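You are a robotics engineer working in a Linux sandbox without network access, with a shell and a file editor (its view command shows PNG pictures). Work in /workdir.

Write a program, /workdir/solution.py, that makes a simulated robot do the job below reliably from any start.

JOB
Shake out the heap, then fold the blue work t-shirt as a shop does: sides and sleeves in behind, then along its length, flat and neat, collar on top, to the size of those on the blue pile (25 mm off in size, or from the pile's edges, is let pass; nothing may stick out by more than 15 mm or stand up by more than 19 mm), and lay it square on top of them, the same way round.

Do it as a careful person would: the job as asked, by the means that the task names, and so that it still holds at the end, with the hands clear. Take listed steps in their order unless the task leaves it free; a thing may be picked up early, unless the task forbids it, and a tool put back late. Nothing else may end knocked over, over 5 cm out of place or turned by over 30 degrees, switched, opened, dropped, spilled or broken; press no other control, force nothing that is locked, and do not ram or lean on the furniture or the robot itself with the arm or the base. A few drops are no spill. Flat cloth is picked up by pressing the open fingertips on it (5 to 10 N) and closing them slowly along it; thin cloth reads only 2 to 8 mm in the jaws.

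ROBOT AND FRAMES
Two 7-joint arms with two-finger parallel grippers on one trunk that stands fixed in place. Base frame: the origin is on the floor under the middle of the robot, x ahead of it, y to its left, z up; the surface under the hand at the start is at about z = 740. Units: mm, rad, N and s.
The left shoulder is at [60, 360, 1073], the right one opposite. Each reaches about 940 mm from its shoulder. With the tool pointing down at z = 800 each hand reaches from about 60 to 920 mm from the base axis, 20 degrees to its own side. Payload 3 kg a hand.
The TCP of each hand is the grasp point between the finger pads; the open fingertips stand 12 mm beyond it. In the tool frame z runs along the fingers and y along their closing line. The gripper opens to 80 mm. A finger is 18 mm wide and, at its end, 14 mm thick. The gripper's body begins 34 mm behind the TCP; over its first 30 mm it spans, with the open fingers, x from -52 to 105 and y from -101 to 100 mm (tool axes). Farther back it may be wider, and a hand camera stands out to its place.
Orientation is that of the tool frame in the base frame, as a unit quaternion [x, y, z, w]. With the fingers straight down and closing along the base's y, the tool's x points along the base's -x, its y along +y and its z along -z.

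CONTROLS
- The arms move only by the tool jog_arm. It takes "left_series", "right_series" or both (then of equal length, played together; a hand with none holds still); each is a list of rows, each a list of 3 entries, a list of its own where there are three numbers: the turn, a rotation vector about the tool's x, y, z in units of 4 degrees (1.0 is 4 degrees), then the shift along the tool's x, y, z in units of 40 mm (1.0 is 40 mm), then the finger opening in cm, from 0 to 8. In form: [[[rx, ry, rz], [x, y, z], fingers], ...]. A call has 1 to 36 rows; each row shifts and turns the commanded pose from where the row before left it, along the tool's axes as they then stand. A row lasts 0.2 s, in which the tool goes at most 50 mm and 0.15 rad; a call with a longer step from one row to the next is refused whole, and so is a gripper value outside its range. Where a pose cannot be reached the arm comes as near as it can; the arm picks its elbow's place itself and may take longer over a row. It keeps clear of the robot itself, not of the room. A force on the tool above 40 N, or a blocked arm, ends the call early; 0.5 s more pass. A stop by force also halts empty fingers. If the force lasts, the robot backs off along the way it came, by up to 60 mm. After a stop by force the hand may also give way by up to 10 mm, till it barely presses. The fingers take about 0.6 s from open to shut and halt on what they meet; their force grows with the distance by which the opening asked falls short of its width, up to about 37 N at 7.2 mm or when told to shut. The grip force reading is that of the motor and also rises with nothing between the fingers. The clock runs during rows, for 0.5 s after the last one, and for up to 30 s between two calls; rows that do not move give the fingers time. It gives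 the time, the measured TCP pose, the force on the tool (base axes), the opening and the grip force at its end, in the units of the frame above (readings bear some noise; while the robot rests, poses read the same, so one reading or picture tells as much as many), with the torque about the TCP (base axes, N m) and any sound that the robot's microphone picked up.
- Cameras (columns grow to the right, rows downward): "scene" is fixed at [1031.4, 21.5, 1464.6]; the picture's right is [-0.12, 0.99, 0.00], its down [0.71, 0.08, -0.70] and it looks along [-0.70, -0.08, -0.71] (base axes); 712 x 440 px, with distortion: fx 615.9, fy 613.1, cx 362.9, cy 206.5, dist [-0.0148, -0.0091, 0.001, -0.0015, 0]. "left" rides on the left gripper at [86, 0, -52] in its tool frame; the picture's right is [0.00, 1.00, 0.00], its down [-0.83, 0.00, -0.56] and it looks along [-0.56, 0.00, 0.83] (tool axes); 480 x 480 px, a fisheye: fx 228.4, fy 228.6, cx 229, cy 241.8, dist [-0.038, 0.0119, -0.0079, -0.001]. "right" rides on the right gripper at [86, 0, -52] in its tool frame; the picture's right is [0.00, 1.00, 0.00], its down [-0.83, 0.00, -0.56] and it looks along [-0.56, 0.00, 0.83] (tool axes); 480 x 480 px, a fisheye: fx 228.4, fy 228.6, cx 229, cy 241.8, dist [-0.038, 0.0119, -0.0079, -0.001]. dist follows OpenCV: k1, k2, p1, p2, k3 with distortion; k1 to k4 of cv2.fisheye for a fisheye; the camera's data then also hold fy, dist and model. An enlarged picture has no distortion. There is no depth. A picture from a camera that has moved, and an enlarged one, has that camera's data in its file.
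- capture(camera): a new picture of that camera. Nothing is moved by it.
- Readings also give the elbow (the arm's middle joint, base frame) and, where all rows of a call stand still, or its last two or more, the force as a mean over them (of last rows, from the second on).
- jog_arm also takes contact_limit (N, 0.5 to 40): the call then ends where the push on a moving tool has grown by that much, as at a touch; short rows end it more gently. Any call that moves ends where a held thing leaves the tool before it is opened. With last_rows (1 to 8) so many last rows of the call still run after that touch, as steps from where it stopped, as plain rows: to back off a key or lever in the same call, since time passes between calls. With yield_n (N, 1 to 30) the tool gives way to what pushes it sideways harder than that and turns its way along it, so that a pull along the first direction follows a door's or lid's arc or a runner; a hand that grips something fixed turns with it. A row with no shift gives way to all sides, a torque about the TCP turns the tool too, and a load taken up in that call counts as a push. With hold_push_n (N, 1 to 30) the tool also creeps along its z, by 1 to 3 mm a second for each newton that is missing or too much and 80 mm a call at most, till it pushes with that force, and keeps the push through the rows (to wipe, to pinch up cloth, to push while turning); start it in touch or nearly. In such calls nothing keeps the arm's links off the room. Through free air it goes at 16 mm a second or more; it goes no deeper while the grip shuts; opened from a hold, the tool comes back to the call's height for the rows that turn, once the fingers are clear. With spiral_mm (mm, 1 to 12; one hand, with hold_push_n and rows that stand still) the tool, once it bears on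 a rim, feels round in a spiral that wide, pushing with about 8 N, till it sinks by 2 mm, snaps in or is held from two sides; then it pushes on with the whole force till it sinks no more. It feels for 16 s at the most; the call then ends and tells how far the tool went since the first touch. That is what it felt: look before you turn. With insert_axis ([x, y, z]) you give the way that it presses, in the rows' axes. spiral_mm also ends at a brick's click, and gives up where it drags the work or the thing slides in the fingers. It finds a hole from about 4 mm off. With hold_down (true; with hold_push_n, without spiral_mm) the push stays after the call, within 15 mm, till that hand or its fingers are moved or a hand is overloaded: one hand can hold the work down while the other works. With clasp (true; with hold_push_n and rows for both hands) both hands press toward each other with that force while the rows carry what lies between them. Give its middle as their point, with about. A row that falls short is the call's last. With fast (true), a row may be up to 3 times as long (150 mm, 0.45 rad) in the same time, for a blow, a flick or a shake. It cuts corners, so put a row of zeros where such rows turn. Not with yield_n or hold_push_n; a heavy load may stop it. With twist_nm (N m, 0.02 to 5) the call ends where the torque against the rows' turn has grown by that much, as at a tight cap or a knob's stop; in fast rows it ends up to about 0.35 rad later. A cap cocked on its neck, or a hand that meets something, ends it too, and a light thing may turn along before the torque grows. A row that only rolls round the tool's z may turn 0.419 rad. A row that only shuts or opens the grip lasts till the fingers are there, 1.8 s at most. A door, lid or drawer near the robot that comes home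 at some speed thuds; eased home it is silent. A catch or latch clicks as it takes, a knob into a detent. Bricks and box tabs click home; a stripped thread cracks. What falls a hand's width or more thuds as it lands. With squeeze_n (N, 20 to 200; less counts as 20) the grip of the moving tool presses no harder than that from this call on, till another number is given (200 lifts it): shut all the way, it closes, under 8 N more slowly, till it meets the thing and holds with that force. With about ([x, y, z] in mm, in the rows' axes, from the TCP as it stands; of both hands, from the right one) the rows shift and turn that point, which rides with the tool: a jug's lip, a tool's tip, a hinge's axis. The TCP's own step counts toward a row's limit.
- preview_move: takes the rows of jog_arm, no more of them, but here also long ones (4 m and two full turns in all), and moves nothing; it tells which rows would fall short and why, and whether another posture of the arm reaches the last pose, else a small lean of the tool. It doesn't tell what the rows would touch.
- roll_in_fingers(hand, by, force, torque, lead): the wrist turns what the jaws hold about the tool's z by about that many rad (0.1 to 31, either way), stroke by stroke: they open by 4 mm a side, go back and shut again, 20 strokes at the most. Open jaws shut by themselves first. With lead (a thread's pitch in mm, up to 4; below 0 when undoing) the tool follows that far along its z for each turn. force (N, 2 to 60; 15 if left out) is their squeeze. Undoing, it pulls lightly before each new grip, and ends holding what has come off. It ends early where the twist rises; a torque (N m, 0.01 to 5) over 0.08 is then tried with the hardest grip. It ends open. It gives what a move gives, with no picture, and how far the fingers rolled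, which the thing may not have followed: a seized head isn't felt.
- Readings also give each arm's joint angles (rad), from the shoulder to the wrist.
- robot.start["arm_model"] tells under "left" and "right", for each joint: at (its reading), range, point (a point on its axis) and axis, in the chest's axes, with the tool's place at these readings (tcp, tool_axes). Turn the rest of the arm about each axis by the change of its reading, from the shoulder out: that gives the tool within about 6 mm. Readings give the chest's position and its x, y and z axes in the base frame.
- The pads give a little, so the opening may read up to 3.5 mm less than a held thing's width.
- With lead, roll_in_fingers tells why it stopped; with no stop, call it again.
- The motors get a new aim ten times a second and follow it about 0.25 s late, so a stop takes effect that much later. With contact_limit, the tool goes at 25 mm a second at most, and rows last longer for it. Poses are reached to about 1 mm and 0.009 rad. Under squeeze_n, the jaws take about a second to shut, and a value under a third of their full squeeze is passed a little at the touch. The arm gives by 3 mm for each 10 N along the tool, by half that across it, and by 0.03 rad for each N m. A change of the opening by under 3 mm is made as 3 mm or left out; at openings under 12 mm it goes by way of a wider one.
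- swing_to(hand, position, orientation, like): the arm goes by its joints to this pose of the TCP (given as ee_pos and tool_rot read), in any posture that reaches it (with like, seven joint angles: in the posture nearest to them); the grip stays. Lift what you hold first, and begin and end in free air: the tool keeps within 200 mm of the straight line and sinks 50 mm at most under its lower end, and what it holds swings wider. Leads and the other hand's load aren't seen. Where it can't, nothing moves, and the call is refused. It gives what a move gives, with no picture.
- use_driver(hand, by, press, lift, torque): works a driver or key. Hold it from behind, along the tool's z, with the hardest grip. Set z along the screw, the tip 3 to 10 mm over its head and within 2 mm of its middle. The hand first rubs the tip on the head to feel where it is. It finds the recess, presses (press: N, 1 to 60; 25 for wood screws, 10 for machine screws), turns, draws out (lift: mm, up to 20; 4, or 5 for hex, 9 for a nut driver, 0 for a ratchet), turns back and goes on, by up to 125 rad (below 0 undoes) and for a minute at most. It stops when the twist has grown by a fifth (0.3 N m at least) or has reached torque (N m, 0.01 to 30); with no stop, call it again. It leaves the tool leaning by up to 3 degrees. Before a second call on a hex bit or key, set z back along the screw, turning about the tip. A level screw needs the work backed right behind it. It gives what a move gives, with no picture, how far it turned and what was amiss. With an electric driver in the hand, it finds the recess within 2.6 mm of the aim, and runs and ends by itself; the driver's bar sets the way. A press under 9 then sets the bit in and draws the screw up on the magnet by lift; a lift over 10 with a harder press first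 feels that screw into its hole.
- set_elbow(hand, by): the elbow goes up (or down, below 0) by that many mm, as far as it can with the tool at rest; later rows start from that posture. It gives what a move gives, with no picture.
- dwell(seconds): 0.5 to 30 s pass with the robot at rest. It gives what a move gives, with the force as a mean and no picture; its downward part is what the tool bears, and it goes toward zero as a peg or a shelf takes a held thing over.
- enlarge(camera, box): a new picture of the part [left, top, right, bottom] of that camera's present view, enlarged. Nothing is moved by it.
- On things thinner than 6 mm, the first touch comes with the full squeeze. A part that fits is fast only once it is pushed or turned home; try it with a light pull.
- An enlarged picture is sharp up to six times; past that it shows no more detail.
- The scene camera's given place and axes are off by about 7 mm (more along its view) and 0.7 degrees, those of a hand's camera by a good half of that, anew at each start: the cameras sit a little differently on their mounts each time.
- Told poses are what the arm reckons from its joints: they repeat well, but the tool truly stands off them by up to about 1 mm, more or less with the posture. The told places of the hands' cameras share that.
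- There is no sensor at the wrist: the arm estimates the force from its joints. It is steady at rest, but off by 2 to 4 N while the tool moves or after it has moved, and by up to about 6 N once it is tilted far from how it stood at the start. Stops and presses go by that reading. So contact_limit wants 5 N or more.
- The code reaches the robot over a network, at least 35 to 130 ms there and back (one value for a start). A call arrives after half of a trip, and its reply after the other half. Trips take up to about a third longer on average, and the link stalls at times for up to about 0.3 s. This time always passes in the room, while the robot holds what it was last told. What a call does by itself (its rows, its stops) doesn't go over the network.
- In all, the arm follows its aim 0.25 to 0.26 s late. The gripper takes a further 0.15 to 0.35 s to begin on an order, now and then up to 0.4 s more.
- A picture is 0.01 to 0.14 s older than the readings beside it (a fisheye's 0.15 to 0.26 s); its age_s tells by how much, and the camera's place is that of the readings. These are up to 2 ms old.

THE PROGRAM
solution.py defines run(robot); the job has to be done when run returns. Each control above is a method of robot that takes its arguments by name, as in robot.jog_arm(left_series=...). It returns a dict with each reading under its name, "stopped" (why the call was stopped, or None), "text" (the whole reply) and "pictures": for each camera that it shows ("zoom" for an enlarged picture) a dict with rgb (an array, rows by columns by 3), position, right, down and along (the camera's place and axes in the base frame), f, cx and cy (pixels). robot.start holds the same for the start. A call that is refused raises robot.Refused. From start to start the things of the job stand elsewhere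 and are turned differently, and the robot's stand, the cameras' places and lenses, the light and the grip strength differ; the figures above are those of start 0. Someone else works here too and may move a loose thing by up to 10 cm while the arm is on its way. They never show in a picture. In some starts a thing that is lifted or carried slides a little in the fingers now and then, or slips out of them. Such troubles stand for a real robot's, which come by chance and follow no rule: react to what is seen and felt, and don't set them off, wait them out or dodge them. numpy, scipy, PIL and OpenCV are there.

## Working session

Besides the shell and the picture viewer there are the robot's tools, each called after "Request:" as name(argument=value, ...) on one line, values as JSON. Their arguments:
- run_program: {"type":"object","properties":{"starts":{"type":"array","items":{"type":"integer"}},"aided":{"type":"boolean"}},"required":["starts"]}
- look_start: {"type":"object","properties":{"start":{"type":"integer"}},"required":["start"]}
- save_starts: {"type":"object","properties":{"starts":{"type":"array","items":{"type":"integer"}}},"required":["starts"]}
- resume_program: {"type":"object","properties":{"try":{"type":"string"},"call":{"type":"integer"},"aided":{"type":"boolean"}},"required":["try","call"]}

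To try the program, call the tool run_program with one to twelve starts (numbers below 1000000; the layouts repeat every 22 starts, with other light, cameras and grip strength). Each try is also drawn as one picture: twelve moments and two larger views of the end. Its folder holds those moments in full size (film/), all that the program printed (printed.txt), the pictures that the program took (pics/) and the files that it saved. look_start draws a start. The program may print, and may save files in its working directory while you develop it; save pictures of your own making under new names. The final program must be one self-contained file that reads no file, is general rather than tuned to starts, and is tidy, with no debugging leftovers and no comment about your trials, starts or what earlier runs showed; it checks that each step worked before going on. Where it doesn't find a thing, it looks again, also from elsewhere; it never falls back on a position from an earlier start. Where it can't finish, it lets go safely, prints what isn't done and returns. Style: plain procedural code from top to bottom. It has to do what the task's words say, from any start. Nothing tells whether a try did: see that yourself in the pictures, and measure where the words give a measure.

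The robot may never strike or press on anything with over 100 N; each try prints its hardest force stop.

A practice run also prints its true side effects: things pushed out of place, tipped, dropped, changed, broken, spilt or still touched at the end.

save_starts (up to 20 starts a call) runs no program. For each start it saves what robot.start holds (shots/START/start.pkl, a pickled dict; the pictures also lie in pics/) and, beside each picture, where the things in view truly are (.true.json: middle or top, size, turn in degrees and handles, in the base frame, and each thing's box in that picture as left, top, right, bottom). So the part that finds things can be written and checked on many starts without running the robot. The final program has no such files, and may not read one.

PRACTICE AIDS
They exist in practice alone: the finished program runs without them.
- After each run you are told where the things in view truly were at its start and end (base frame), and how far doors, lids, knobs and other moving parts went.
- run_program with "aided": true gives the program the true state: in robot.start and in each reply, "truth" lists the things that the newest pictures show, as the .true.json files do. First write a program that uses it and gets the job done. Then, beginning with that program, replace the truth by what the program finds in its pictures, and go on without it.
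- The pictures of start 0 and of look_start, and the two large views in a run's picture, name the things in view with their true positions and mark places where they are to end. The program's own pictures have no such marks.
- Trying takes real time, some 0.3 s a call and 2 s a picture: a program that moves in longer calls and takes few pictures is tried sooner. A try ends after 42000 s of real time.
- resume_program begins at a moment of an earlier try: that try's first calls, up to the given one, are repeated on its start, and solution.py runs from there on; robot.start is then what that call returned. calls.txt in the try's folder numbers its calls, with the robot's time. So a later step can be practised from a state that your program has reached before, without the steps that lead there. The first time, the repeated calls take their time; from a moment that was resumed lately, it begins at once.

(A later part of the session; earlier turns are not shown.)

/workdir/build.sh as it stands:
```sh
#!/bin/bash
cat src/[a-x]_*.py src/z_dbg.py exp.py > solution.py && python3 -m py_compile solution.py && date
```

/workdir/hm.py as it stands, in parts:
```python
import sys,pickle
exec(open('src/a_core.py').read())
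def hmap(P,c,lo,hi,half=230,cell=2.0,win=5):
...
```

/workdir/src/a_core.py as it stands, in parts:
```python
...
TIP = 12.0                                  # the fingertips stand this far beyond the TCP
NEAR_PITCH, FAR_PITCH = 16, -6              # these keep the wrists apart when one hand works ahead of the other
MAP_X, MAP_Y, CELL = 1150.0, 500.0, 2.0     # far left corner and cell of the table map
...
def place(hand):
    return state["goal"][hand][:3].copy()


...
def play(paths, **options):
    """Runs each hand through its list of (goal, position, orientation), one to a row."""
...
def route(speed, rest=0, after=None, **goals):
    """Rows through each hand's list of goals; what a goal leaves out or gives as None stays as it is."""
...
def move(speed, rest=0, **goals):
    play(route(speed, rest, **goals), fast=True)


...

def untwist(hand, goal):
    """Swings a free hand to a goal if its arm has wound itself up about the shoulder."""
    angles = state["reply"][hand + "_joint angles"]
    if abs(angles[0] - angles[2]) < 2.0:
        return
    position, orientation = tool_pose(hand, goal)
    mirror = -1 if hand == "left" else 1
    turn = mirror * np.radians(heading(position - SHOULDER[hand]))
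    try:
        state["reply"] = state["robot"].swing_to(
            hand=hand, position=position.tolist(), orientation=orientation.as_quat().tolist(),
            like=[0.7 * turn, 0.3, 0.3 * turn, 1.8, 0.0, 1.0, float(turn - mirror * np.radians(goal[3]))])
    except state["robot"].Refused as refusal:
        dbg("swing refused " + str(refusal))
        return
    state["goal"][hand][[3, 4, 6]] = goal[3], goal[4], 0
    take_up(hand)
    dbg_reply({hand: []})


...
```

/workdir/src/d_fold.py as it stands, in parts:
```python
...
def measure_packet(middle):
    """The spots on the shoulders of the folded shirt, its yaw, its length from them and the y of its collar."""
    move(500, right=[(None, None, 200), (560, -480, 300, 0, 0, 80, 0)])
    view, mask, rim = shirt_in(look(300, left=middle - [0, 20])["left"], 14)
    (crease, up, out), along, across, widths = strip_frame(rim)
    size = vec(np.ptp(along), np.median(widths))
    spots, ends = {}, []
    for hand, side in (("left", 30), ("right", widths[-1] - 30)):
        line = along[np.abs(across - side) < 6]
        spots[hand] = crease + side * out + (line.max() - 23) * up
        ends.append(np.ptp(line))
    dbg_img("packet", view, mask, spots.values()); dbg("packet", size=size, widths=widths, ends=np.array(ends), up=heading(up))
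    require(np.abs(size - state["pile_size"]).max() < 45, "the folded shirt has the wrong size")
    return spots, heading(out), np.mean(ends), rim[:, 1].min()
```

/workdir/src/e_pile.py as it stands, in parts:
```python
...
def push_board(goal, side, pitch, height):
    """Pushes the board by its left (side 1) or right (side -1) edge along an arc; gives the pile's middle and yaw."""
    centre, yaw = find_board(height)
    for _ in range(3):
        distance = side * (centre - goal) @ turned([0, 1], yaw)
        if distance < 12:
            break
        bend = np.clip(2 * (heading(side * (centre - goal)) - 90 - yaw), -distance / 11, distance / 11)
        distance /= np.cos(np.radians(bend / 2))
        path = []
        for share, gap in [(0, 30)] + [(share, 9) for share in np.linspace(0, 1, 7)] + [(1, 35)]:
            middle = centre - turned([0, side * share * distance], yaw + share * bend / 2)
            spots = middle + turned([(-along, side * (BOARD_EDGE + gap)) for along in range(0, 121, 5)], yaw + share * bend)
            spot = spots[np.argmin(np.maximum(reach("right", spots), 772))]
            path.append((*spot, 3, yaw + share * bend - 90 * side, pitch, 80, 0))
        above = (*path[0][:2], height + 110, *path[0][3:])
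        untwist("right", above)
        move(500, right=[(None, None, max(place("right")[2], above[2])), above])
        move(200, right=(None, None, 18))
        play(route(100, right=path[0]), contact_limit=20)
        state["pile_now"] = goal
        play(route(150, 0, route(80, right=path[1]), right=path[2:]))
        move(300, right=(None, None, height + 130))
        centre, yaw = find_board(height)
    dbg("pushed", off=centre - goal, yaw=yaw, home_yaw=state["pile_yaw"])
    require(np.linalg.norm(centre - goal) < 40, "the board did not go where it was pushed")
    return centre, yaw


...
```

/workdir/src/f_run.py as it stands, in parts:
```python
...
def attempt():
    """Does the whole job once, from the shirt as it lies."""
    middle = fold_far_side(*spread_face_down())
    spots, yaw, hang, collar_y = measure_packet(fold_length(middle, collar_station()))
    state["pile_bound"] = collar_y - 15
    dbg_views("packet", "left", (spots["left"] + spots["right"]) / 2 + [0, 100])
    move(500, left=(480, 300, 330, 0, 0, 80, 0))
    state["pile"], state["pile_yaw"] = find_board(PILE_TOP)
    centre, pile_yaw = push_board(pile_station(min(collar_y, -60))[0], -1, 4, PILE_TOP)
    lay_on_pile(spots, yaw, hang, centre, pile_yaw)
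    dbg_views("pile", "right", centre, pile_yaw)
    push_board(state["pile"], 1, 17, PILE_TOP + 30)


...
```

```bash
cd /workdir && cat > ed.py <<'E'
def sub(p,*pairs):
    s=open(p).read()
    for a,b in pairs:
        assert s.count(a)==1,(p,a,s.count(a)); s=s.replace(a,b)
    open(p,'w').write(s)
def cut(p,a,b,new=''):
    s=open(p).read(); i=s.index(a); j=s.index(b,i) if b else len(s); open(p,'w').write(s[:i]+new+s[j:])
E
python3 - <<'E'
from ed import *
sub('src/a_core.py',("NEAR_PITCH, FAR_PITCH = 16, -6 ","NEAR_PITCH, FAR_PITCH = 8, -12 "),
('''def untwist(hand, goal):
    """Swings a free hand to a goal if its arm has wound itself up about the shoulder."""''',
'''def untwist(hand, goal, inward=0.0):
    """Swings a free hand to a goal if its arm has wound itself up, or if its elbow is wanted so far inward."""'''),
("    if abs(angles[0] - angles[2]) < 2.0:","    if abs(angles[0] - angles[2]) < 2.0 and not inward:"),
("like=[0.7 * turn, 0.3, 0.3 * turn, 1.8, 0.0, 1.0, float(turn - mirror * np.radians(goal[3]))])",
 "like=[0.7 * turn + inward, 0.3 + 0.3 * inward, 0.3 * turn - inward, 1.8, 0.7 * inward, 1.0,\n                  float(turn - mirror * np.radians(goal[3]) - 0.4 * inward)])"))
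sub('src/e_pile.py',('''        untwist("right", above)
        move(500, right=[(None, None, max(place("right")[2], above[2])), above])
''','''        untwist("right", above, max(side, 0))
        move(500, right=above)
'''))
sub('src/f_run.py',(", 1, 17, PILE",", 1, 14, PILE"))
sub('src/d_fold.py',('''    move(500, right=[(None, None, 200), (560, -480, 300, 0, 0, 80, 0)])
''','''    move(500, left=[place("left") + [0, 60, 80]], right=[place("right") + [30, -130, 60], (560, -480, 300, 0, 0, 80, 0)])
'''))
for f in ('dry.py','exp.py'): sub(f,(",1,17,",",1,14,"))
E
./build.sh
```

```text
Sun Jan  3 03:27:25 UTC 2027
```

Request:
run_program(starts=[4,5,12,15,19,20,21,9,7,18,14,2], aided=true)

```text
start 4: the program ran to its end; ended at 117 s after 66 calls; force stops 1, the hardest at 70 N; side effects: tee shirt on the floor; tee board was pushed out of place; picture: runs/023_start4/film.png
truly, at the start (base frame, mm): blue work t-shirt middle [607.0, -131.0, 784.0], its own corners (two of the hem, then the upper outer ends) [[598.0, -37.0, 744.0], [627.0, -142.0, 742.0], [478.0, -53.0, 752.0], [667.0, -62.0, 741.0]], the middle of its top edge [577.0, -243.0, 744.0], 12% lying open
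truly, at the end (base frame, mm): blue work t-shirt middle [634.0, 239.0, 20.0], its own corners (two of the hem, then the upper outer ends) [[774.0, 31.0, 10.0], [586.0, 89.0, 4.0], [506.0, 164.0, 7.0], [679.0, 87.0, 24.0]], the middle of its top edge [636.0, 407.0, 56.0], 23% lying open; folded blue t-shirt middle [579.0, -732.0, 757.0], turned -91.0 degrees; shirt board middle [568.0, -733.0, 744.0], turned -90.0 degrees; folded blue t-shirt middle [561.0, -738.0, 777.0], turned -88.0 degrees

start 5: the program ran to its end; ended at 128 s after 70 calls; force stops 0; side effects: tee shirt on the floor; picture: runs/023_start5/film.png
truly, at the start (base frame, mm): blue work t-shirt middle [496.0, 8.0, 784.0], its own corners (two of the hem, then the upper outer ends) [[475.0, 101.0, 744.0], [517.0, 0.0, 742.0], [358.0, 71.0, 752.0], [547.0, 84.0, 741.0]], the middle of its top edge [479.0, -106.0, 744.0], 12% lying open
truly, at the end (base frame, mm): blue work t-shirt middle [510.0, 395.0, 18.0], its own corners (two of the hem, then the upper outer ends) [[580.0, 227.0, 2.0], [461.0, 254.0, 22.0], [502.0, 657.0, 1.0], [666.0, 205.0, 9.0]], the middle of its top edge [576.0, 485.0, 5.0], 33% lying open; folded blue t-shirt middle [466.0, -664.0, 777.0], turned -88.0 degrees; folded blue t-shirt middle [484.0, -658.0, 757.0], turned -91.0 degrees; shirt board middle [473.0, -660.0, 744.0], turned -89.0 degrees

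start 12: the program ran to its end; ended at 126 s after 70 calls; force stops 0; side effects: tee shirt on the floor; picture: runs/023_start12/film.png
truly, at the start (base frame, mm): blue work t-shirt middle [588.0, -65.0, 784.0], its own corners (two of the hem, then the upper outer ends) [[561.0, 26.0, 745.0], [609.0, -72.0, 742.0], [446.0, -11.0, 752.0], [634.0, 14.0, 741.0]], the middle of its top edge [577.0, -180.0, 744.0], 12% lying open
truly, at the end (base frame, mm): blue work t-shirt middle [584.0, 281.0, 18.0], its own corners (two of the hem, then the upper outer ends) [[651.0, 147.0, 1.0], [459.0, 112.0, 10.0], [597.0, 548.0, 4.0], [746.0, 92.0, 2.0]], the middle of its top edge [645.0, 363.0, 1.0], 32% lying open; folded blue t-shirt middle [579.0, -765.0, 777.0], turned -85.0 degrees; folded blue t-shirt middle [595.0, -755.0, 757.0], turned -88.0 degrees; shirt board middle [586.0, -760.0, 744.0], turned -86.0 degrees

start 15: the program ran to its end; ended at 135 s after 71 calls; force stops 1, the hardest at 40 N; side effects: tee shirt on the floor; picture: runs/023_start15/film.png
truly, at the start (base frame, mm): blue work t-shirt middle [579.0, -17.0, 784.0], its own corners (two of the hem, then the upper outer ends) [[566.0, 77.0, 744.0], [599.0, -27.0, 742.0], [447.0, 57.0, 752.0], [636.0, 54.0, 741.0]], the middle of its top edge [552.0, -130.0, 744.0], 12% lying open
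truly, at the end (base frame, mm): blue work t-shirt middle [587.0, 302.0, 18.0], its own corners (two of the hem, then the upper outer ends) [[655.0, 109.0, 2.0], [532.0, 137.0, 1.0], [565.0, 549.0, 12.0], [721.0, 150.0, 22.0]], the middle of its top edge [659.0, 421.0, 3.0], 31% lying open; folded blue t-shirt middle [526.0, -843.0, 777.0], turned -90.0 degrees; folded blue t-shirt middle [543.0, -840.0, 757.0], turned -93.0 degrees; shirt board middle [533.0, -839.0, 744.0], turned -91.0 degrees

start 19: the program ran to its end; ended at 128 s after 69 calls; force stops 0; side effects: tee shirt on the floor; picture: runs/023_start19/film.png
truly, at the start (base frame, mm): blue work t-shirt middle [543.0, -5.0, 784.0], its own corners (two of the hem, then the upper outer ends) [[504.0, 81.0, 744.0], [565.0, -9.0, 742.0], [396.0, 27.0, 752.0], [578.0, 80.0, 741.0]], the middle of its top edge [551.0, -121.0, 744.0], 12% lying open
truly, at the end (base frame, mm): blue work t-shirt middle [530.0, 283.0, 18.0], its own corners (two of the hem, then the upper outer ends) [[527.0, 147.0, 2.0], [359.0, 154.0, 14.0], [600.0, 514.0, 3.0], [730.0, 112.0, 5.0]], the middle of its top edge [603.0, 323.0, 2.0], 30% lying open; folded blue t-shirt middle [469.0, -837.0, 777.0], turned -94.0 degrees; folded blue t-shirt middle [485.0, -840.0, 757.0], turned -97.0 degrees; shirt board middle [475.0, -834.0, 744.0], turned -96.0 degrees

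start 20: the program ran to its end; ended at 123 s after 69 calls; force stops 0; side effects: tee shirt on the floor; picture: runs/023_start20/film.png
truly, at the start (base frame, mm): blue work t-shirt middle [561.0, 98.0, 784.0], its own corners (two of the hem, then the upper outer ends) [[527.0, 187.0, 744.0], [583.0, 93.0, 742.0], [416.0, 140.0, 752.0], [601.0, 181.0, 741.0]], the middle of its top edge [561.0, -17.0, 744.0], 12% lying open
truly, at the end (base frame, mm): blue work t-shirt middle [551.0, 376.0, 17.0], its own corners (two of the hem, then the upper outer ends) [[578.0, 263.0, 1.0], [404.0, 228.0, 14.0], [611.0, 617.0, 7.0], [746.0, 198.0, 13.0]], the middle of its top edge [638.0, 444.0, 7.0], 32% lying open; folded blue t-shirt middle [521.0, -681.0, 777.0], turned -80.0 degrees; folded blue t-shirt middle [535.0, -665.0, 757.0], turned -83.0 degrees; shirt board middle [527.0, -675.0, 744.0], turned -81.0 degrees

start 21: the program ran to its end; ended at 124 s after 71 calls; force stops 1, the hardest at 40 N; side effects: tee shirt on the floor; picture: runs/023_start21/film.png
truly, at the start (base frame, mm): blue work t-shirt middle [605.0, 16.0, 784.0], its own corners (two of the hem, then the upper outer ends) [[609.0, 112.0, 745.0], [623.0, 3.0, 742.0], [488.0, 112.0, 752.0], [674.0, 77.0, 741.0]], the middle of its top edge [560.0, -90.0, 744.0], 12% lying open
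truly, at the end (base frame, mm): folded blue t-shirt middle [576.0, -699.0, 777.0], turned -97.0 degrees; folded blue t-shirt middle [592.0, -700.0, 757.0], turned -99.0 degrees; shirt board middle [583.0, -695.0, 744.0], turned -98.0 degrees

start 9: the program ran to its end; ended at 128 s after 70 calls; force stops 0; side effects: tee shirt on the floor; picture: runs/023_start9/film.png
truly, at the start (base frame, mm): blue work t-shirt middle [555.0, 3.0, 784.0], its own corners (two of the hem, then the upper outer ends) [[566.0, 97.0, 744.0], [571.0, -12.0, 742.0], [445.0, 108.0, 752.0], [628.0, 57.0, 741.0]], the middle of its top edge [501.0, -100.0, 744.0], 12% lying open
truly, at the end (base frame, mm): folded blue t-shirt middle [562.0, -734.0, 777.0], turned -87.0 degrees; folded blue t-shirt middle [578.0, -727.0, 757.0], turned -90.0 degrees; shirt board middle [569.0, -730.0, 744.0], turned -89.0 degrees

start 7: the program ran to its end; ended at 125 s after 70 calls; force stops 0; side effects: tee shirt on the floor; picture: runs/023_start7/film.png
truly, at the start (base frame, mm): blue work t-shirt middle [611.0, 59.0, 784.0], its own corners (two of the hem, then the upper outer ends) [[607.0, 154.0, 744.0], [630.0, 47.0, 742.0], [486.0, 144.0, 752.0], [674.0, 124.0, 741.0]], the middle of its top edge [574.0, -51.0, 744.0], 12% lying open
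truly, at the end (base frame, mm): folded blue t-shirt middle [574.0, -694.0, 777.0], turned -91.0 degrees; folded blue t-shirt middle [591.0, -691.0, 757.0], turned -94.0 degrees; shirt board middle [581.0, -690.0, 744.0], turned -92.0 degrees

start 18: the program ran to its end; ended at 126 s after 70 calls; force stops 0; side effects: tee shirt on the floor; picture: runs/023_start18/film.png
truly, at the start (base frame, mm): blue work t-shirt middle [532.0, -8.0, 784.0], its own corners (two of the hem, then the upper outer ends) [[505.0, 83.0, 744.0], [553.0, -15.0, 742.0], [390.0, 44.0, 752.0], [578.0, 71.0, 741.0]], the middle of its top edge [524.0, -123.0, 744.0], 12% lying open
truly, at the end (base frame, mm): blue work t-shirt middle [530.0, 327.0, 18.0], its own corners (two of the hem, then the upper outer ends) [[562.0, 181.0, 2.0], [452.0, 206.0, 27.0], [556.0, 575.0, 6.0], [710.0, 166.0, 6.0]], the middle of its top edge [591.0, 415.0, 2.0], 31% lying open; folded blue t-shirt middle [474.0, -767.0, 777.0], turned -94.0 degrees; folded blue t-shirt middle [491.0, -769.0, 757.0], turned -97.0 degrees; shirt board middle [481.0, -763.0, 744.0], turned -95.0 degrees

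start 14: the program ran to its end; ended at 123 s after 71 calls; force stops 1, the hardest at 40 N; side effects: tee shirt on the floor; picture: runs/023_start14/film.png
truly, at the start (base frame, mm): blue work t-shirt middle [524.0, 99.0, 784.0], its own corners (two of the hem, then the upper outer ends) [[522.0, 194.0, 744.0], [542.0, 87.0, 742.0], [402.0, 188.0, 752.0], [589.0, 163.0, 741.0]], the middle of its top edge [484.0, -10.0, 744.0], 12% lying open
truly, at the end (base frame, mm): folded blue t-shirt middle [466.0, -659.0, 777.0], turned -85.0 degrees; folded blue t-shirt middle [481.0, -649.0, 757.0], turned -87.0 degrees; shirt board middle [473.0, -655.0, 744.0], turned -86.0 degrees

start 2: the program ran to its end; ended at 120 s after 67 calls; force stops 2, the hardest at 40 N; side effects: tee shirt on the floor; tee board was pushed out of place; picture: runs/023_start2/film.png
truly, at the start (base frame, mm): blue work t-shirt middle [613.0, 98.0, 784.0], its own corners (two of the hem, then the upper outer ends) [[568.0, 182.0, 744.0], [635.0, 96.0, 742.0], [463.0, 120.0, 752.0], [641.0, 185.0, 741.0]], the middle of its top edge [629.0, -17.0, 744.0], 12% lying open
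truly, at the end (base frame, mm): blue work t-shirt middle [612.0, 389.0, 20.0], its own corners (two of the hem, then the upper outer ends) [[584.0, 271.0, 4.0], [462.0, 275.0, 5.0], [698.0, 621.0, 10.0], [811.0, 218.0, 17.0]], the middle of its top edge [698.0, 434.0, 2.0], 28% lying open; folded blue t-shirt middle [580.0, -600.0, 757.0], turned -84.0 degrees; shirt board middle [572.0, -610.0, 744.0], turned -82.0 degrees; folded blue t-shirt middle [566.0, -616.0, 777.0], turned -81.0 degrees
```

```bash
cd /workdir && for s in 4 5 12 15 19 20 21 9 7 18 14 2; do echo "== $s $(grep -h '\[survey' runs/023_start$s/log.txt | sed 's/ own.*//;s/.*near/near/') $(grep -h '\[pile' runs/023_start$s/log.txt | head -1 | sed 's/.*true/true/;s/ own.*//' | cut -c1-30)"; grep -h '!!\|pushed' runs/023_start$s/log.txt | sed 's/ own .*//;s/(the readings.*//;s/, /,/g' | cut -c1-330; done; for s in 4 2 12; do echo == $s; awk '/\[down/{f=1} f' runs/023_start$s/log.txt | sed 's/ own .*//;s/(the readings.*//;s/ wall=[0-9]*//;s/, /,/g;s/   jog//' | tail -n +5| cut -c1-200; done
```

```text
== 4 near=344.0 left=80.0 pile_left=-702.1 true=[([550, -863, 777], 1.0),
[pushed] t=79.2 wall=206 off=[23.4,-5.9] yaw=11.7 home_yaw=1.3
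   jog t=117.2 rows=21 | r [554,-561,754] err=[-10,107,-1] 5.8deg F=[-1,0,0] w=80.0 q=[0.5,0.8,-0.7,2.2,0.8,0.4,0.7] !! stopped in row 16 (right hand): the force on the tool passed its limit at 70 N 
!! SETBACK stopped in row 16 (right hand): the force on the tool passed its limit at 70 N 
== 5 near=242.0 left=236.0 pile_left=-500.2 true=[([465, -664, 777], 2.0),
[pushed] t=84.3 wall=211 off=[2.0,-10.5] yaw=-0.2 home_yaw=1.4
[pushed] t=127.6 wall=251 off=[1.6,-0.5] yaw=1.6 home_yaw=1.4
== 12 near=344.0 left=132.0 pile_left=-592.4 true=[([572, -765, 777], 5.0),
[pushed] t=80.3 wall=201 off=[5.9,-9.1] yaw=16.4 home_yaw=4.2
[pushed] t=126.2 wall=243 off=[6.5,0.1] yaw=4.3 home_yaw=4.2
== 15 near=288.0 left=130.0 pile_left=-682.2 true=[([520, -843, 777], 0.0),
   jog t=27.6 rows=0 | l [653,43,752] err=[0,0,-5] 0.2deg F=[1,1,0] w=11.0 q=[0.3,0.9,0.3,1.7,-0.3,0.7,-0.9] | r [777,-455,752] err=[0,0,-5] 0.1deg F=[-1,1,2] w=10.6 q=[-0.1,1.0,-0.1,1.4,0.1,0.8,-1.8] !! stopped in row 6 (left hand): the force on the tool passed its limit at 40 N 
[pushed] t=87.8 wall=189 off=[6.3,-10.0] yaw=8.0 home_yaw=0.8
[pushed] t=134.8 wall=233 off=[6.9,-0.3] yaw=-0.2 home_yaw=0.8
== 19 near=244.0 left=122.0 pile_left=-664.1 true=[([462, -836, 777], -4.0)
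[pushed] t=82.1 wall=184 off=[4.6,-10.1] yaw=0.5 home_yaw=-4.2
[pushed] t=127.7 wall=226 off=[6.3,-1.0] yaw=-4.2 home_yaw=-4.2
== 20 near=290.0 left=234.0 pile_left=-494.7 true=[([517, -681, 777], 10.0)
[pushed] t=78.8 wall=201 off=[2.0,-10.7] yaw=2.6 home_yaw=9.5
[pushed] t=123.1 wall=242 off=[4.7,0.5] yaw=9.9 home_yaw=9.5
== 21 near=338.0 left=226.0 pile_left=-515.2 true=[([568, -697, 777], -7.0)
   jog t=26.8 rows=0 | l [695,176,752] err=[0,1,-5] 0.2deg F=[-2,1,0] w=38.6 q=[0.0,0.9,0.3,1.7,-0.4,0.6,-1.1] | r [818,-324,752] err=[-1,-1,-5] 0.3deg F=[-2,0,1] w=34.0 q=[0.1,1.1,-0.1,1.1,0.1,0.9,-1.6] !! stopped in row 4 (left hand): the force on the tool passed its limit at 40 N 
[pushed] t=81.5 wall=211 off=[9.5,-6.6] yaw=14.3 home_yaw=-7.1
[pushed] t=124.0 wall=250 off=[7.9,-2.3] yaw=-6.8 home_yaw=-7.1
== 9 near=344.0 left=222.0 pile_left=-568.9 true=[([553, -735, 777], 3.0),
[pushed] t=83.8 wall=223 off=[6.0,-10.7] yaw=14.5 home_yaw=2.3
[pushed] t=127.5 wall=264 off=[6.9,0.3] yaw=2.4 home_yaw=2.3
== 7 near=336.0 left=272.0 pile_left=-530.7 true=[([565, -692, 777], -2.0)
[pushed] t=80.2 wall=205 off=[11.7,-4.7] yaw=18.9 home_yaw=-1.7
[pushed] t=124.9 wall=246 off=[9.9,-1.0] yaw=-1.3 home_yaw=-1.7
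== 18 near=238.0 left=184.0 pile_left=-592.9 true=[([471, -766, 777], -4.0)
[pushed] t=82.1 wall=219 off=[4.3,-9.9] yaw=0.5 home_yaw=-4.0
[pushed] t=125.6 wall=259 off=[2.8,-0.3] yaw=-4.5 home_yaw=-4.0
== 14 near=242.0 left=226.0 pile_left=-489.4 true=[([462, -658, 777], 4.0),
   jog t=24.0 rows=0 | l [652,181,752] err=[-1,-1,-5] 0.4deg F=[0,-1,1] w=27.0 q=[0.1,0.7,0.2,1.9,-0.3,0.5,-1.1] | r [778,-316,753] err=[0,1,-4] 0.2deg F=[0,-1,1] w=22.8 q=[0.1,1.0,-0.1,1.4,0.1,0.8,-1.6] !! stopped in row 5 (left hand): the force on the tool passed its limit at 40 N 
[pushed] t=78.9 wall=190 off=[0.1,-9.1] yaw=-0.4 home_yaw=3.2
[pushed] t=123.3 wall=230 off=[3.9,-1.1] yaw=4.1 home_yaw=3.2
== 2 near=338.0 left=220.0 pile_left=-574.8 true=[([564, -738, 777], 0.0),
   jog t=45.5 rows=0 | r [368,143,755] err=[2,-1,-5] 0.2deg F=[0,-1,2] w=0.0 q=[0.8,0.7,0.2,2.0,-0.6,0.6,1.5] | l [593,143,755] err=[-2,-2,-5] 0.5deg F=[1,0,0] w=0.0 q=[0.1,0.7,0.3,2.0,-0.0,0.7,0.3] !! stopped in row 7 (right hand): the force on the tool passed its limit at 40 N 
[pushed] t=84.3 wall=192 off=[7.0,-8.0] yaw=20.0 home_yaw=0.1
   jog t=119.8 rows=15 | r [536,-440,755] err=[-32,103,0] 8.4deg F=[1,-1,1] w=79.6 q=[0.7,0.7,-0.7,2.4,0.7,0.2,0.9] !! stopped in row 11 (right hand): the force on the tool passed its limit at 40 N 
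!! SETBACK stopped in row 11 (right hand): the force on the tool passed its limit at 40 N 
== 4
 t=105.6 rows=8 | r [594,-435,1090] err=[0,0,2] 0.3deg F=[1,0,-1] w=80.0 q=[-0.3,0.1,0.2,1.9,-0.0,1.4,-0.1] 
[pile] t=105.6 centre=[522.3,-434.9] yaw=11.7 size=[341.2,270.9] true=[([527,-434,777],12.0),([540,-421,757],9.0),([533,-429,744],10.0)]
 t=110.1 rows=0 | r [484,-249,910] err=[0,0,0] 0.0deg F=[0,-1,-2] w=80.0 q=[2.0,0.5,-1.6,2.6,0.5,0.7,1.4] 
 t=110.9 rows=1 | r [483,-249,908] err=[-1,0,0] 0.4deg F=[2,0,-2] w=80.0 q=[2.0,0.5,-1.6,2.6,0.5,0.7,1.4] 
 t=112.2 rows=4 | r [484,-249,770] err=[0,0,0] 0.4deg F=[0,1,0] w=80.0 q=[1.4,0.7,-0.8,2.5,0.8,0.4,1.2] 
 t=113.4 rows=1 | r [484,-248,755] err=[0,0,0] 0.3deg F=[1,0,0] w=80.0 q=[1.3,0.7,-0.8,2.5,0.8,0.3,1.2] 
 t=117.2 rows=21 | r [554,-561,754] err=[-10,107,-1] 5.8deg F=[-1,0,0] w=80.0 q=[0.5,0.8,-0.7,2.2,0.8,0.4,0.7] !! stopped in row 16 (right hand): the force on the tool passed its limit at 70 N 
!! SETBACK stopped in row 16 (right hand): the force on the tool passed its limit at 70 N 
[end] t=117.2 true=[([579,-732,757],-1.0),([561,-738,777],2.0),([568,-733,744],0.0)]
== 2
 t=108.8 rows=7 | r [584,-416,1088] err=[0,0,-1] 0.2deg F=[0,-2,0] w=79.6 q=[-0.1,0.1,0.0,1.9,-0.0,1.4,-0.1] 
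[pile] t=108.8 centre=[510.2,-416.3] yaw=20.1 size=[354.5,281.3] true=[([513,-416,777],20.0),([523,-410,757],18.0),([518,-409,744],19.0)]
 t=113.6 rows=0 | r [446,-238,909] err=[0,0,0] 0.0deg F=[1,0,1] w=79.6 q=[2.2,0.5,-1.7,2.7,0.4,0.6,1.3] 
 t=114.4 rows=1 | r [444,-238,909] err=[-1,0,0] 0.2deg F=[2,0,1] w=79.6 q=[2.2,0.5,-1.7,2.7,0.4,0.6,1.3] 
 t=115.8 rows=4 | r [446,-238,770] err=[0,0,0] 0.2deg F=[0,-1,3] w=79.6 q=[1.4,0.5,-0.8,2.6,0.6,0.2,1.2] 
 t=117.0 rows=1 | r [446,-238,754] err=[1,0,0] 0.3deg F=[0,-2,1] w=79.6 q=[1.3,0.6,-0.7,2.6,0.7,0.2,1.2] 
 t=119.8 rows=15 | r [536,-440,755] err=[-32,103,0] 8.4deg F=[1,-1,1] w=79.6 q=[0.7,0.7,-0.7,2.4,0.7,0.2,0.9] !! stopped in row 11 (right hand): the force on the tool passed its limit at 40 N 
!! SETBACK stopped in row 11 (right hand): the force on the tool passed its limit at 40 N 
[end] t=119.8 true=[([580,-600,757],6.0),([566,-616,777],9.0),([572,-610,744],8.0)]
== 12
 t=105.2 rows=7 | r [581,-411,1087] err=[-1,-1,-2] 0.4deg F=[-1,0,1] w=80.0 q=[-0.3,0.0,0.2,1.9,-0.0,1.4,-0.1] 
[pile] t=105.2 centre=[509.5,-410.1] yaw=16.2 size=[347.1,275.9] true=[([514,-409,777],17.0),([525,-400,757],14.0),([519,-403,744],15.0)]
 t=110.0 rows=0 | r [457,-228,908] err=[0,0,0] 0.0deg F=[-1,-1,-1] w=80.0 q=[2.1,0.5,-1.6,2.6,0.5,0.7,1.4] 
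 t=111.0 rows=1 | r [456,-228,909] err=[0,0,0] 0.3deg F=[-1,-1,-1] w=80.0 q=[2.1,0.5,-1.7,2.6,0.5,0.7,1.3] 
 t=113.1 rows=4 | r [456,-227,770] err=[0,1,0] 0.3deg F=[-1,-1,0] w=80.0 q=[1.4,0.6,-0.8,2.6,0.7,0.3,1.2] 
 t=114.3 rows=1 | r [456,-227,755] err=[0,1,0] 0.3deg F=[0,-2,0] w=80.0 q=[1.4,0.6,-0.7,2.5,0.8,0.3,1.2] 
 t=119.2 rows=21 | r [559,-570,755] err=[-1,1,0] 0.2deg F=[0,-1,-2] w=80.0 q=[0.5,0.8,-0.7,2.2,0.8,0.3,0.7] 
 t=121.2 rows=3 | r [560,-569,930] err=[0,1,1] 0.2deg F=[0,-1,-1] w=80.0 q=[0.9,0.5,-1.3,2.3,0.5,0.6,0.9] 
 t=124.3 rows=0 | r [643,-765,1089] err=[0,0,0] 0.0deg F=[0,1,2] w=80.0 q=[-0.5,0.7,-0.1,1.0,-0.1,1.6,-0.6] 
 t=126.2 rows=3 | r [641,-765,1089] err=[-1,0,0] 0.2deg F=[-1,0,0] w=80.0 q=[-0.5,0.7,-0.1,1.0,-0.1,1.6,-0.6] 
[pile] t=126.2 centre=[575.7,-765.0] yaw=4.3 size=[345.7,275.5] true=[([579,-765,777],5.0),([595,-755,757],2.0),([586,-760,744],4.0)]
[pushed] t=126.2 off=[6.5,0.1] yaw=4.3 home_yaw=4.2
[end] t=126.2 true=[([579,-765,777],5.0),([595,-755,757],2.0),([586,-760,744],4.0)]
```

```bash
cd /workdir && python3 - <<'E'
from ed import *
sub('src/e_pile.py',("[(share, 9) for share","[(share, 4) for share"),("path.append((*spot, 3, yaw","path.append((*spot, 4.2, yaw"),("play(route(150, 0, route(80","play(route(130, 0, route(80"))
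sub('src/f_run.py',(", 1, 14, PILE",", 1, 9, PILE"))
for f in ('dry.py','exp.py'): sub(f,(",1,14,",",1,9,"))
E
./build.sh
```

```text
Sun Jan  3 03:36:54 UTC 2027
```

Request:
run_program(starts=[4,2,12,6,11,3], aided=true)

```text
start 4: the program ran to its end; ended at 124 s after 69 calls; force stops 0; side effects: tee shirt on the floor; picture: runs/024_start4/film.png
truly, at the start (base frame, mm): blue work t-shirt middle [607.0, -131.0, 784.0], its own corners (two of the hem, then the upper outer ends) [[598.0, -37.0, 744.0], [627.0, -142.0, 742.0], [478.0, -53.0, 752.0], [667.0, -62.0, 741.0]], the middle of its top edge [577.0, -243.0, 744.0], 12% lying open
truly, at the end (base frame, mm): blue work t-shirt middle [619.0, 257.0, 18.0], its own corners (two of the hem, then the upper outer ends) [[748.0, 83.0, 12.0], [562.0, 77.0, 3.0], [571.0, 515.0, 8.0], [712.0, 54.0, 35.0]], the middle of its top edge [665.0, 402.0, 7.0], 32% lying open; folded blue t-shirt middle [557.0, -870.0, 777.0], turned -92.0 degrees; folded blue t-shirt middle [574.0, -869.0, 757.0], turned -94.0 degrees; shirt board middle [564.0, -866.0, 744.0], turned -93.0 degrees

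start 2: the program ran to its end; ended at 129 s after 70 calls; force stops 0; side effects: tee shirt on the floor; picture: runs/024_start2/film.png
truly, at the start (base frame, mm): blue work t-shirt middle [613.0, 98.0, 784.0], its own corners (two of the hem, then the upper outer ends) [[568.0, 182.0, 744.0], [635.0, 96.0, 742.0], [463.0, 120.0, 752.0], [641.0, 185.0, 741.0]], the middle of its top edge [629.0, -17.0, 744.0], 12% lying open
truly, at the end (base frame, mm): blue work t-shirt middle [617.0, 395.0, 19.0], its own corners (two of the hem, then the upper outer ends) [[589.0, 276.0, 1.0], [476.0, 274.0, 2.0], [707.0, 650.0, 3.0], [808.0, 221.0, 14.0]], the middle of its top edge [704.0, 438.0, 2.0], 29% lying open; folded blue t-shirt middle [576.0, -746.0, 777.0], turned -90.0 degrees; folded blue t-shirt middle [593.0, -742.0, 757.0], turned -92.0 degrees; shirt board middle [582.0, -742.0, 744.0], turned -91.0 degrees

start 12: the program ran to its end; ended at 122 s after 69 calls; force stops 0; side effects: tee shirt on the floor; picture: runs/024_start12/film.png
truly, at the start (base frame, mm): blue work t-shirt middle [588.0, -65.0, 784.0], its own corners (two of the hem, then the upper outer ends) [[561.0, 26.0, 745.0], [609.0, -72.0, 742.0], [446.0, -11.0, 752.0], [634.0, 14.0, 741.0]], the middle of its top edge [577.0, -180.0, 744.0], 12% lying open
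truly, at the end (base frame, mm): blue work t-shirt middle [586.0, 282.0, 20.0], its own corners (two of the hem, then the upper outer ends) [[641.0, 129.0, 2.0], [477.0, 136.0, 3.0], [599.0, 530.0, 5.0], [751.0, 97.0, 5.0]], the middle of its top edge [643.0, 360.0, 2.0], 29% lying open; folded blue t-shirt middle [580.0, -771.0, 777.0], turned -85.0 degrees; folded blue t-shirt middle [595.0, -761.0, 757.0], turned -88.0 degrees; shirt board middle [587.0, -766.0, 744.0], turned -87.0 degrees

start 6: the program ran to its end; ended at 126 s after 70 calls; force stops 0; side effects: tee shirt on the floor; picture: runs/024_start6/film.png
truly, at the start (base frame, mm): blue work t-shirt middle [607.0, -18.0, 784.0], its own corners (two of the hem, then the upper outer ends) [[615.0, 77.0, 744.0], [624.0, -32.0, 742.0], [494.0, 84.0, 752.0], [678.0, 39.0, 741.0]], the middle of its top edge [556.0, -122.0, 744.0], 12% lying open
truly, at the end (base frame, mm): blue work t-shirt middle [633.0, 340.0, 20.0], its own corners (two of the hem, then the upper outer ends) [[747.0, 174.0, 20.0], [615.0, 191.0, 5.0], [537.0, 234.0, 1.0], [671.0, 236.0, 21.0]], the middle of its top edge [585.0, 413.0, 58.0], 22% lying open; folded blue t-shirt middle [561.0, -791.0, 777.0], turned -89.0 degrees; folded blue t-shirt middle [578.0, -786.0, 757.0], turned -92.0 degrees; shirt board middle [567.0, -787.0, 744.0], turned -90.0 degrees

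start 11: the program ran to its end; ended at 125 s after 70 calls; force stops 0; side effects: tee shirt on the floor; picture: runs/024_start11/film.png
truly, at the start (base frame, mm): blue work t-shirt middle [519.0, -59.0, 784.0], its own corners (two of the hem, then the upper outer ends) [[538.0, 34.0, 744.0], [534.0, -75.0, 742.0], [418.0, 54.0, 752.0], [596.0, -10.0, 741.0]], the middle of its top edge [457.0, -157.0, 744.0], 12% lying open
truly, at the end (base frame, mm): blue work t-shirt middle [553.0, 349.0, 17.0], its own corners (two of the hem, then the upper outer ends) [[656.0, 155.0, 3.0], [541.0, 194.0, 9.0], [424.0, 179.0, 6.0], [710.0, 312.0, 25.0]], the middle of its top edge [597.0, 390.0, 38.0], 27% lying open; folded blue t-shirt middle [528.0, -792.0, 777.0], turned -86.0 degrees; folded blue t-shirt middle [543.0, -784.0, 757.0], turned -89.0 degrees; shirt board middle [534.0, -788.0, 744.0], turned -88.0 degrees

start 3: the program ran to its end; ended at 124 s after 70 calls; force stops 1, the hardest at 40 N; side effects: tee shirt on the floor; picture: runs/024_start3/film.png
truly, at the start (base frame, mm): blue work t-shirt middle [585.0, 31.0, 784.0], its own corners (two of the hem, then the upper outer ends) [[567.0, 124.0, 744.0], [605.0, 22.0, 742.0], [449.0, 98.0, 752.0], [638.0, 105.0, 741.0]], the middle of its top edge [564.0, -83.0, 744.0], 12% lying open
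truly, at the end (base frame, mm): blue work t-shirt middle [580.0, 387.0, 20.0], its own corners (two of the hem, then the upper outer ends) [[674.0, 223.0, 1.0], [497.0, 227.0, 10.0], [560.0, 650.0, 8.0], [719.0, 184.0, 11.0]], the middle of its top edge [648.0, 480.0, 3.0], 30% lying open; folded blue t-shirt middle [516.0, -732.0, 777.0], turned -92.0 degrees; folded blue t-shirt middle [533.0, -732.0, 757.0], turned -95.0 degrees; shirt board middle [522.0, -729.0, 744.0], turned -93.0 degrees
```

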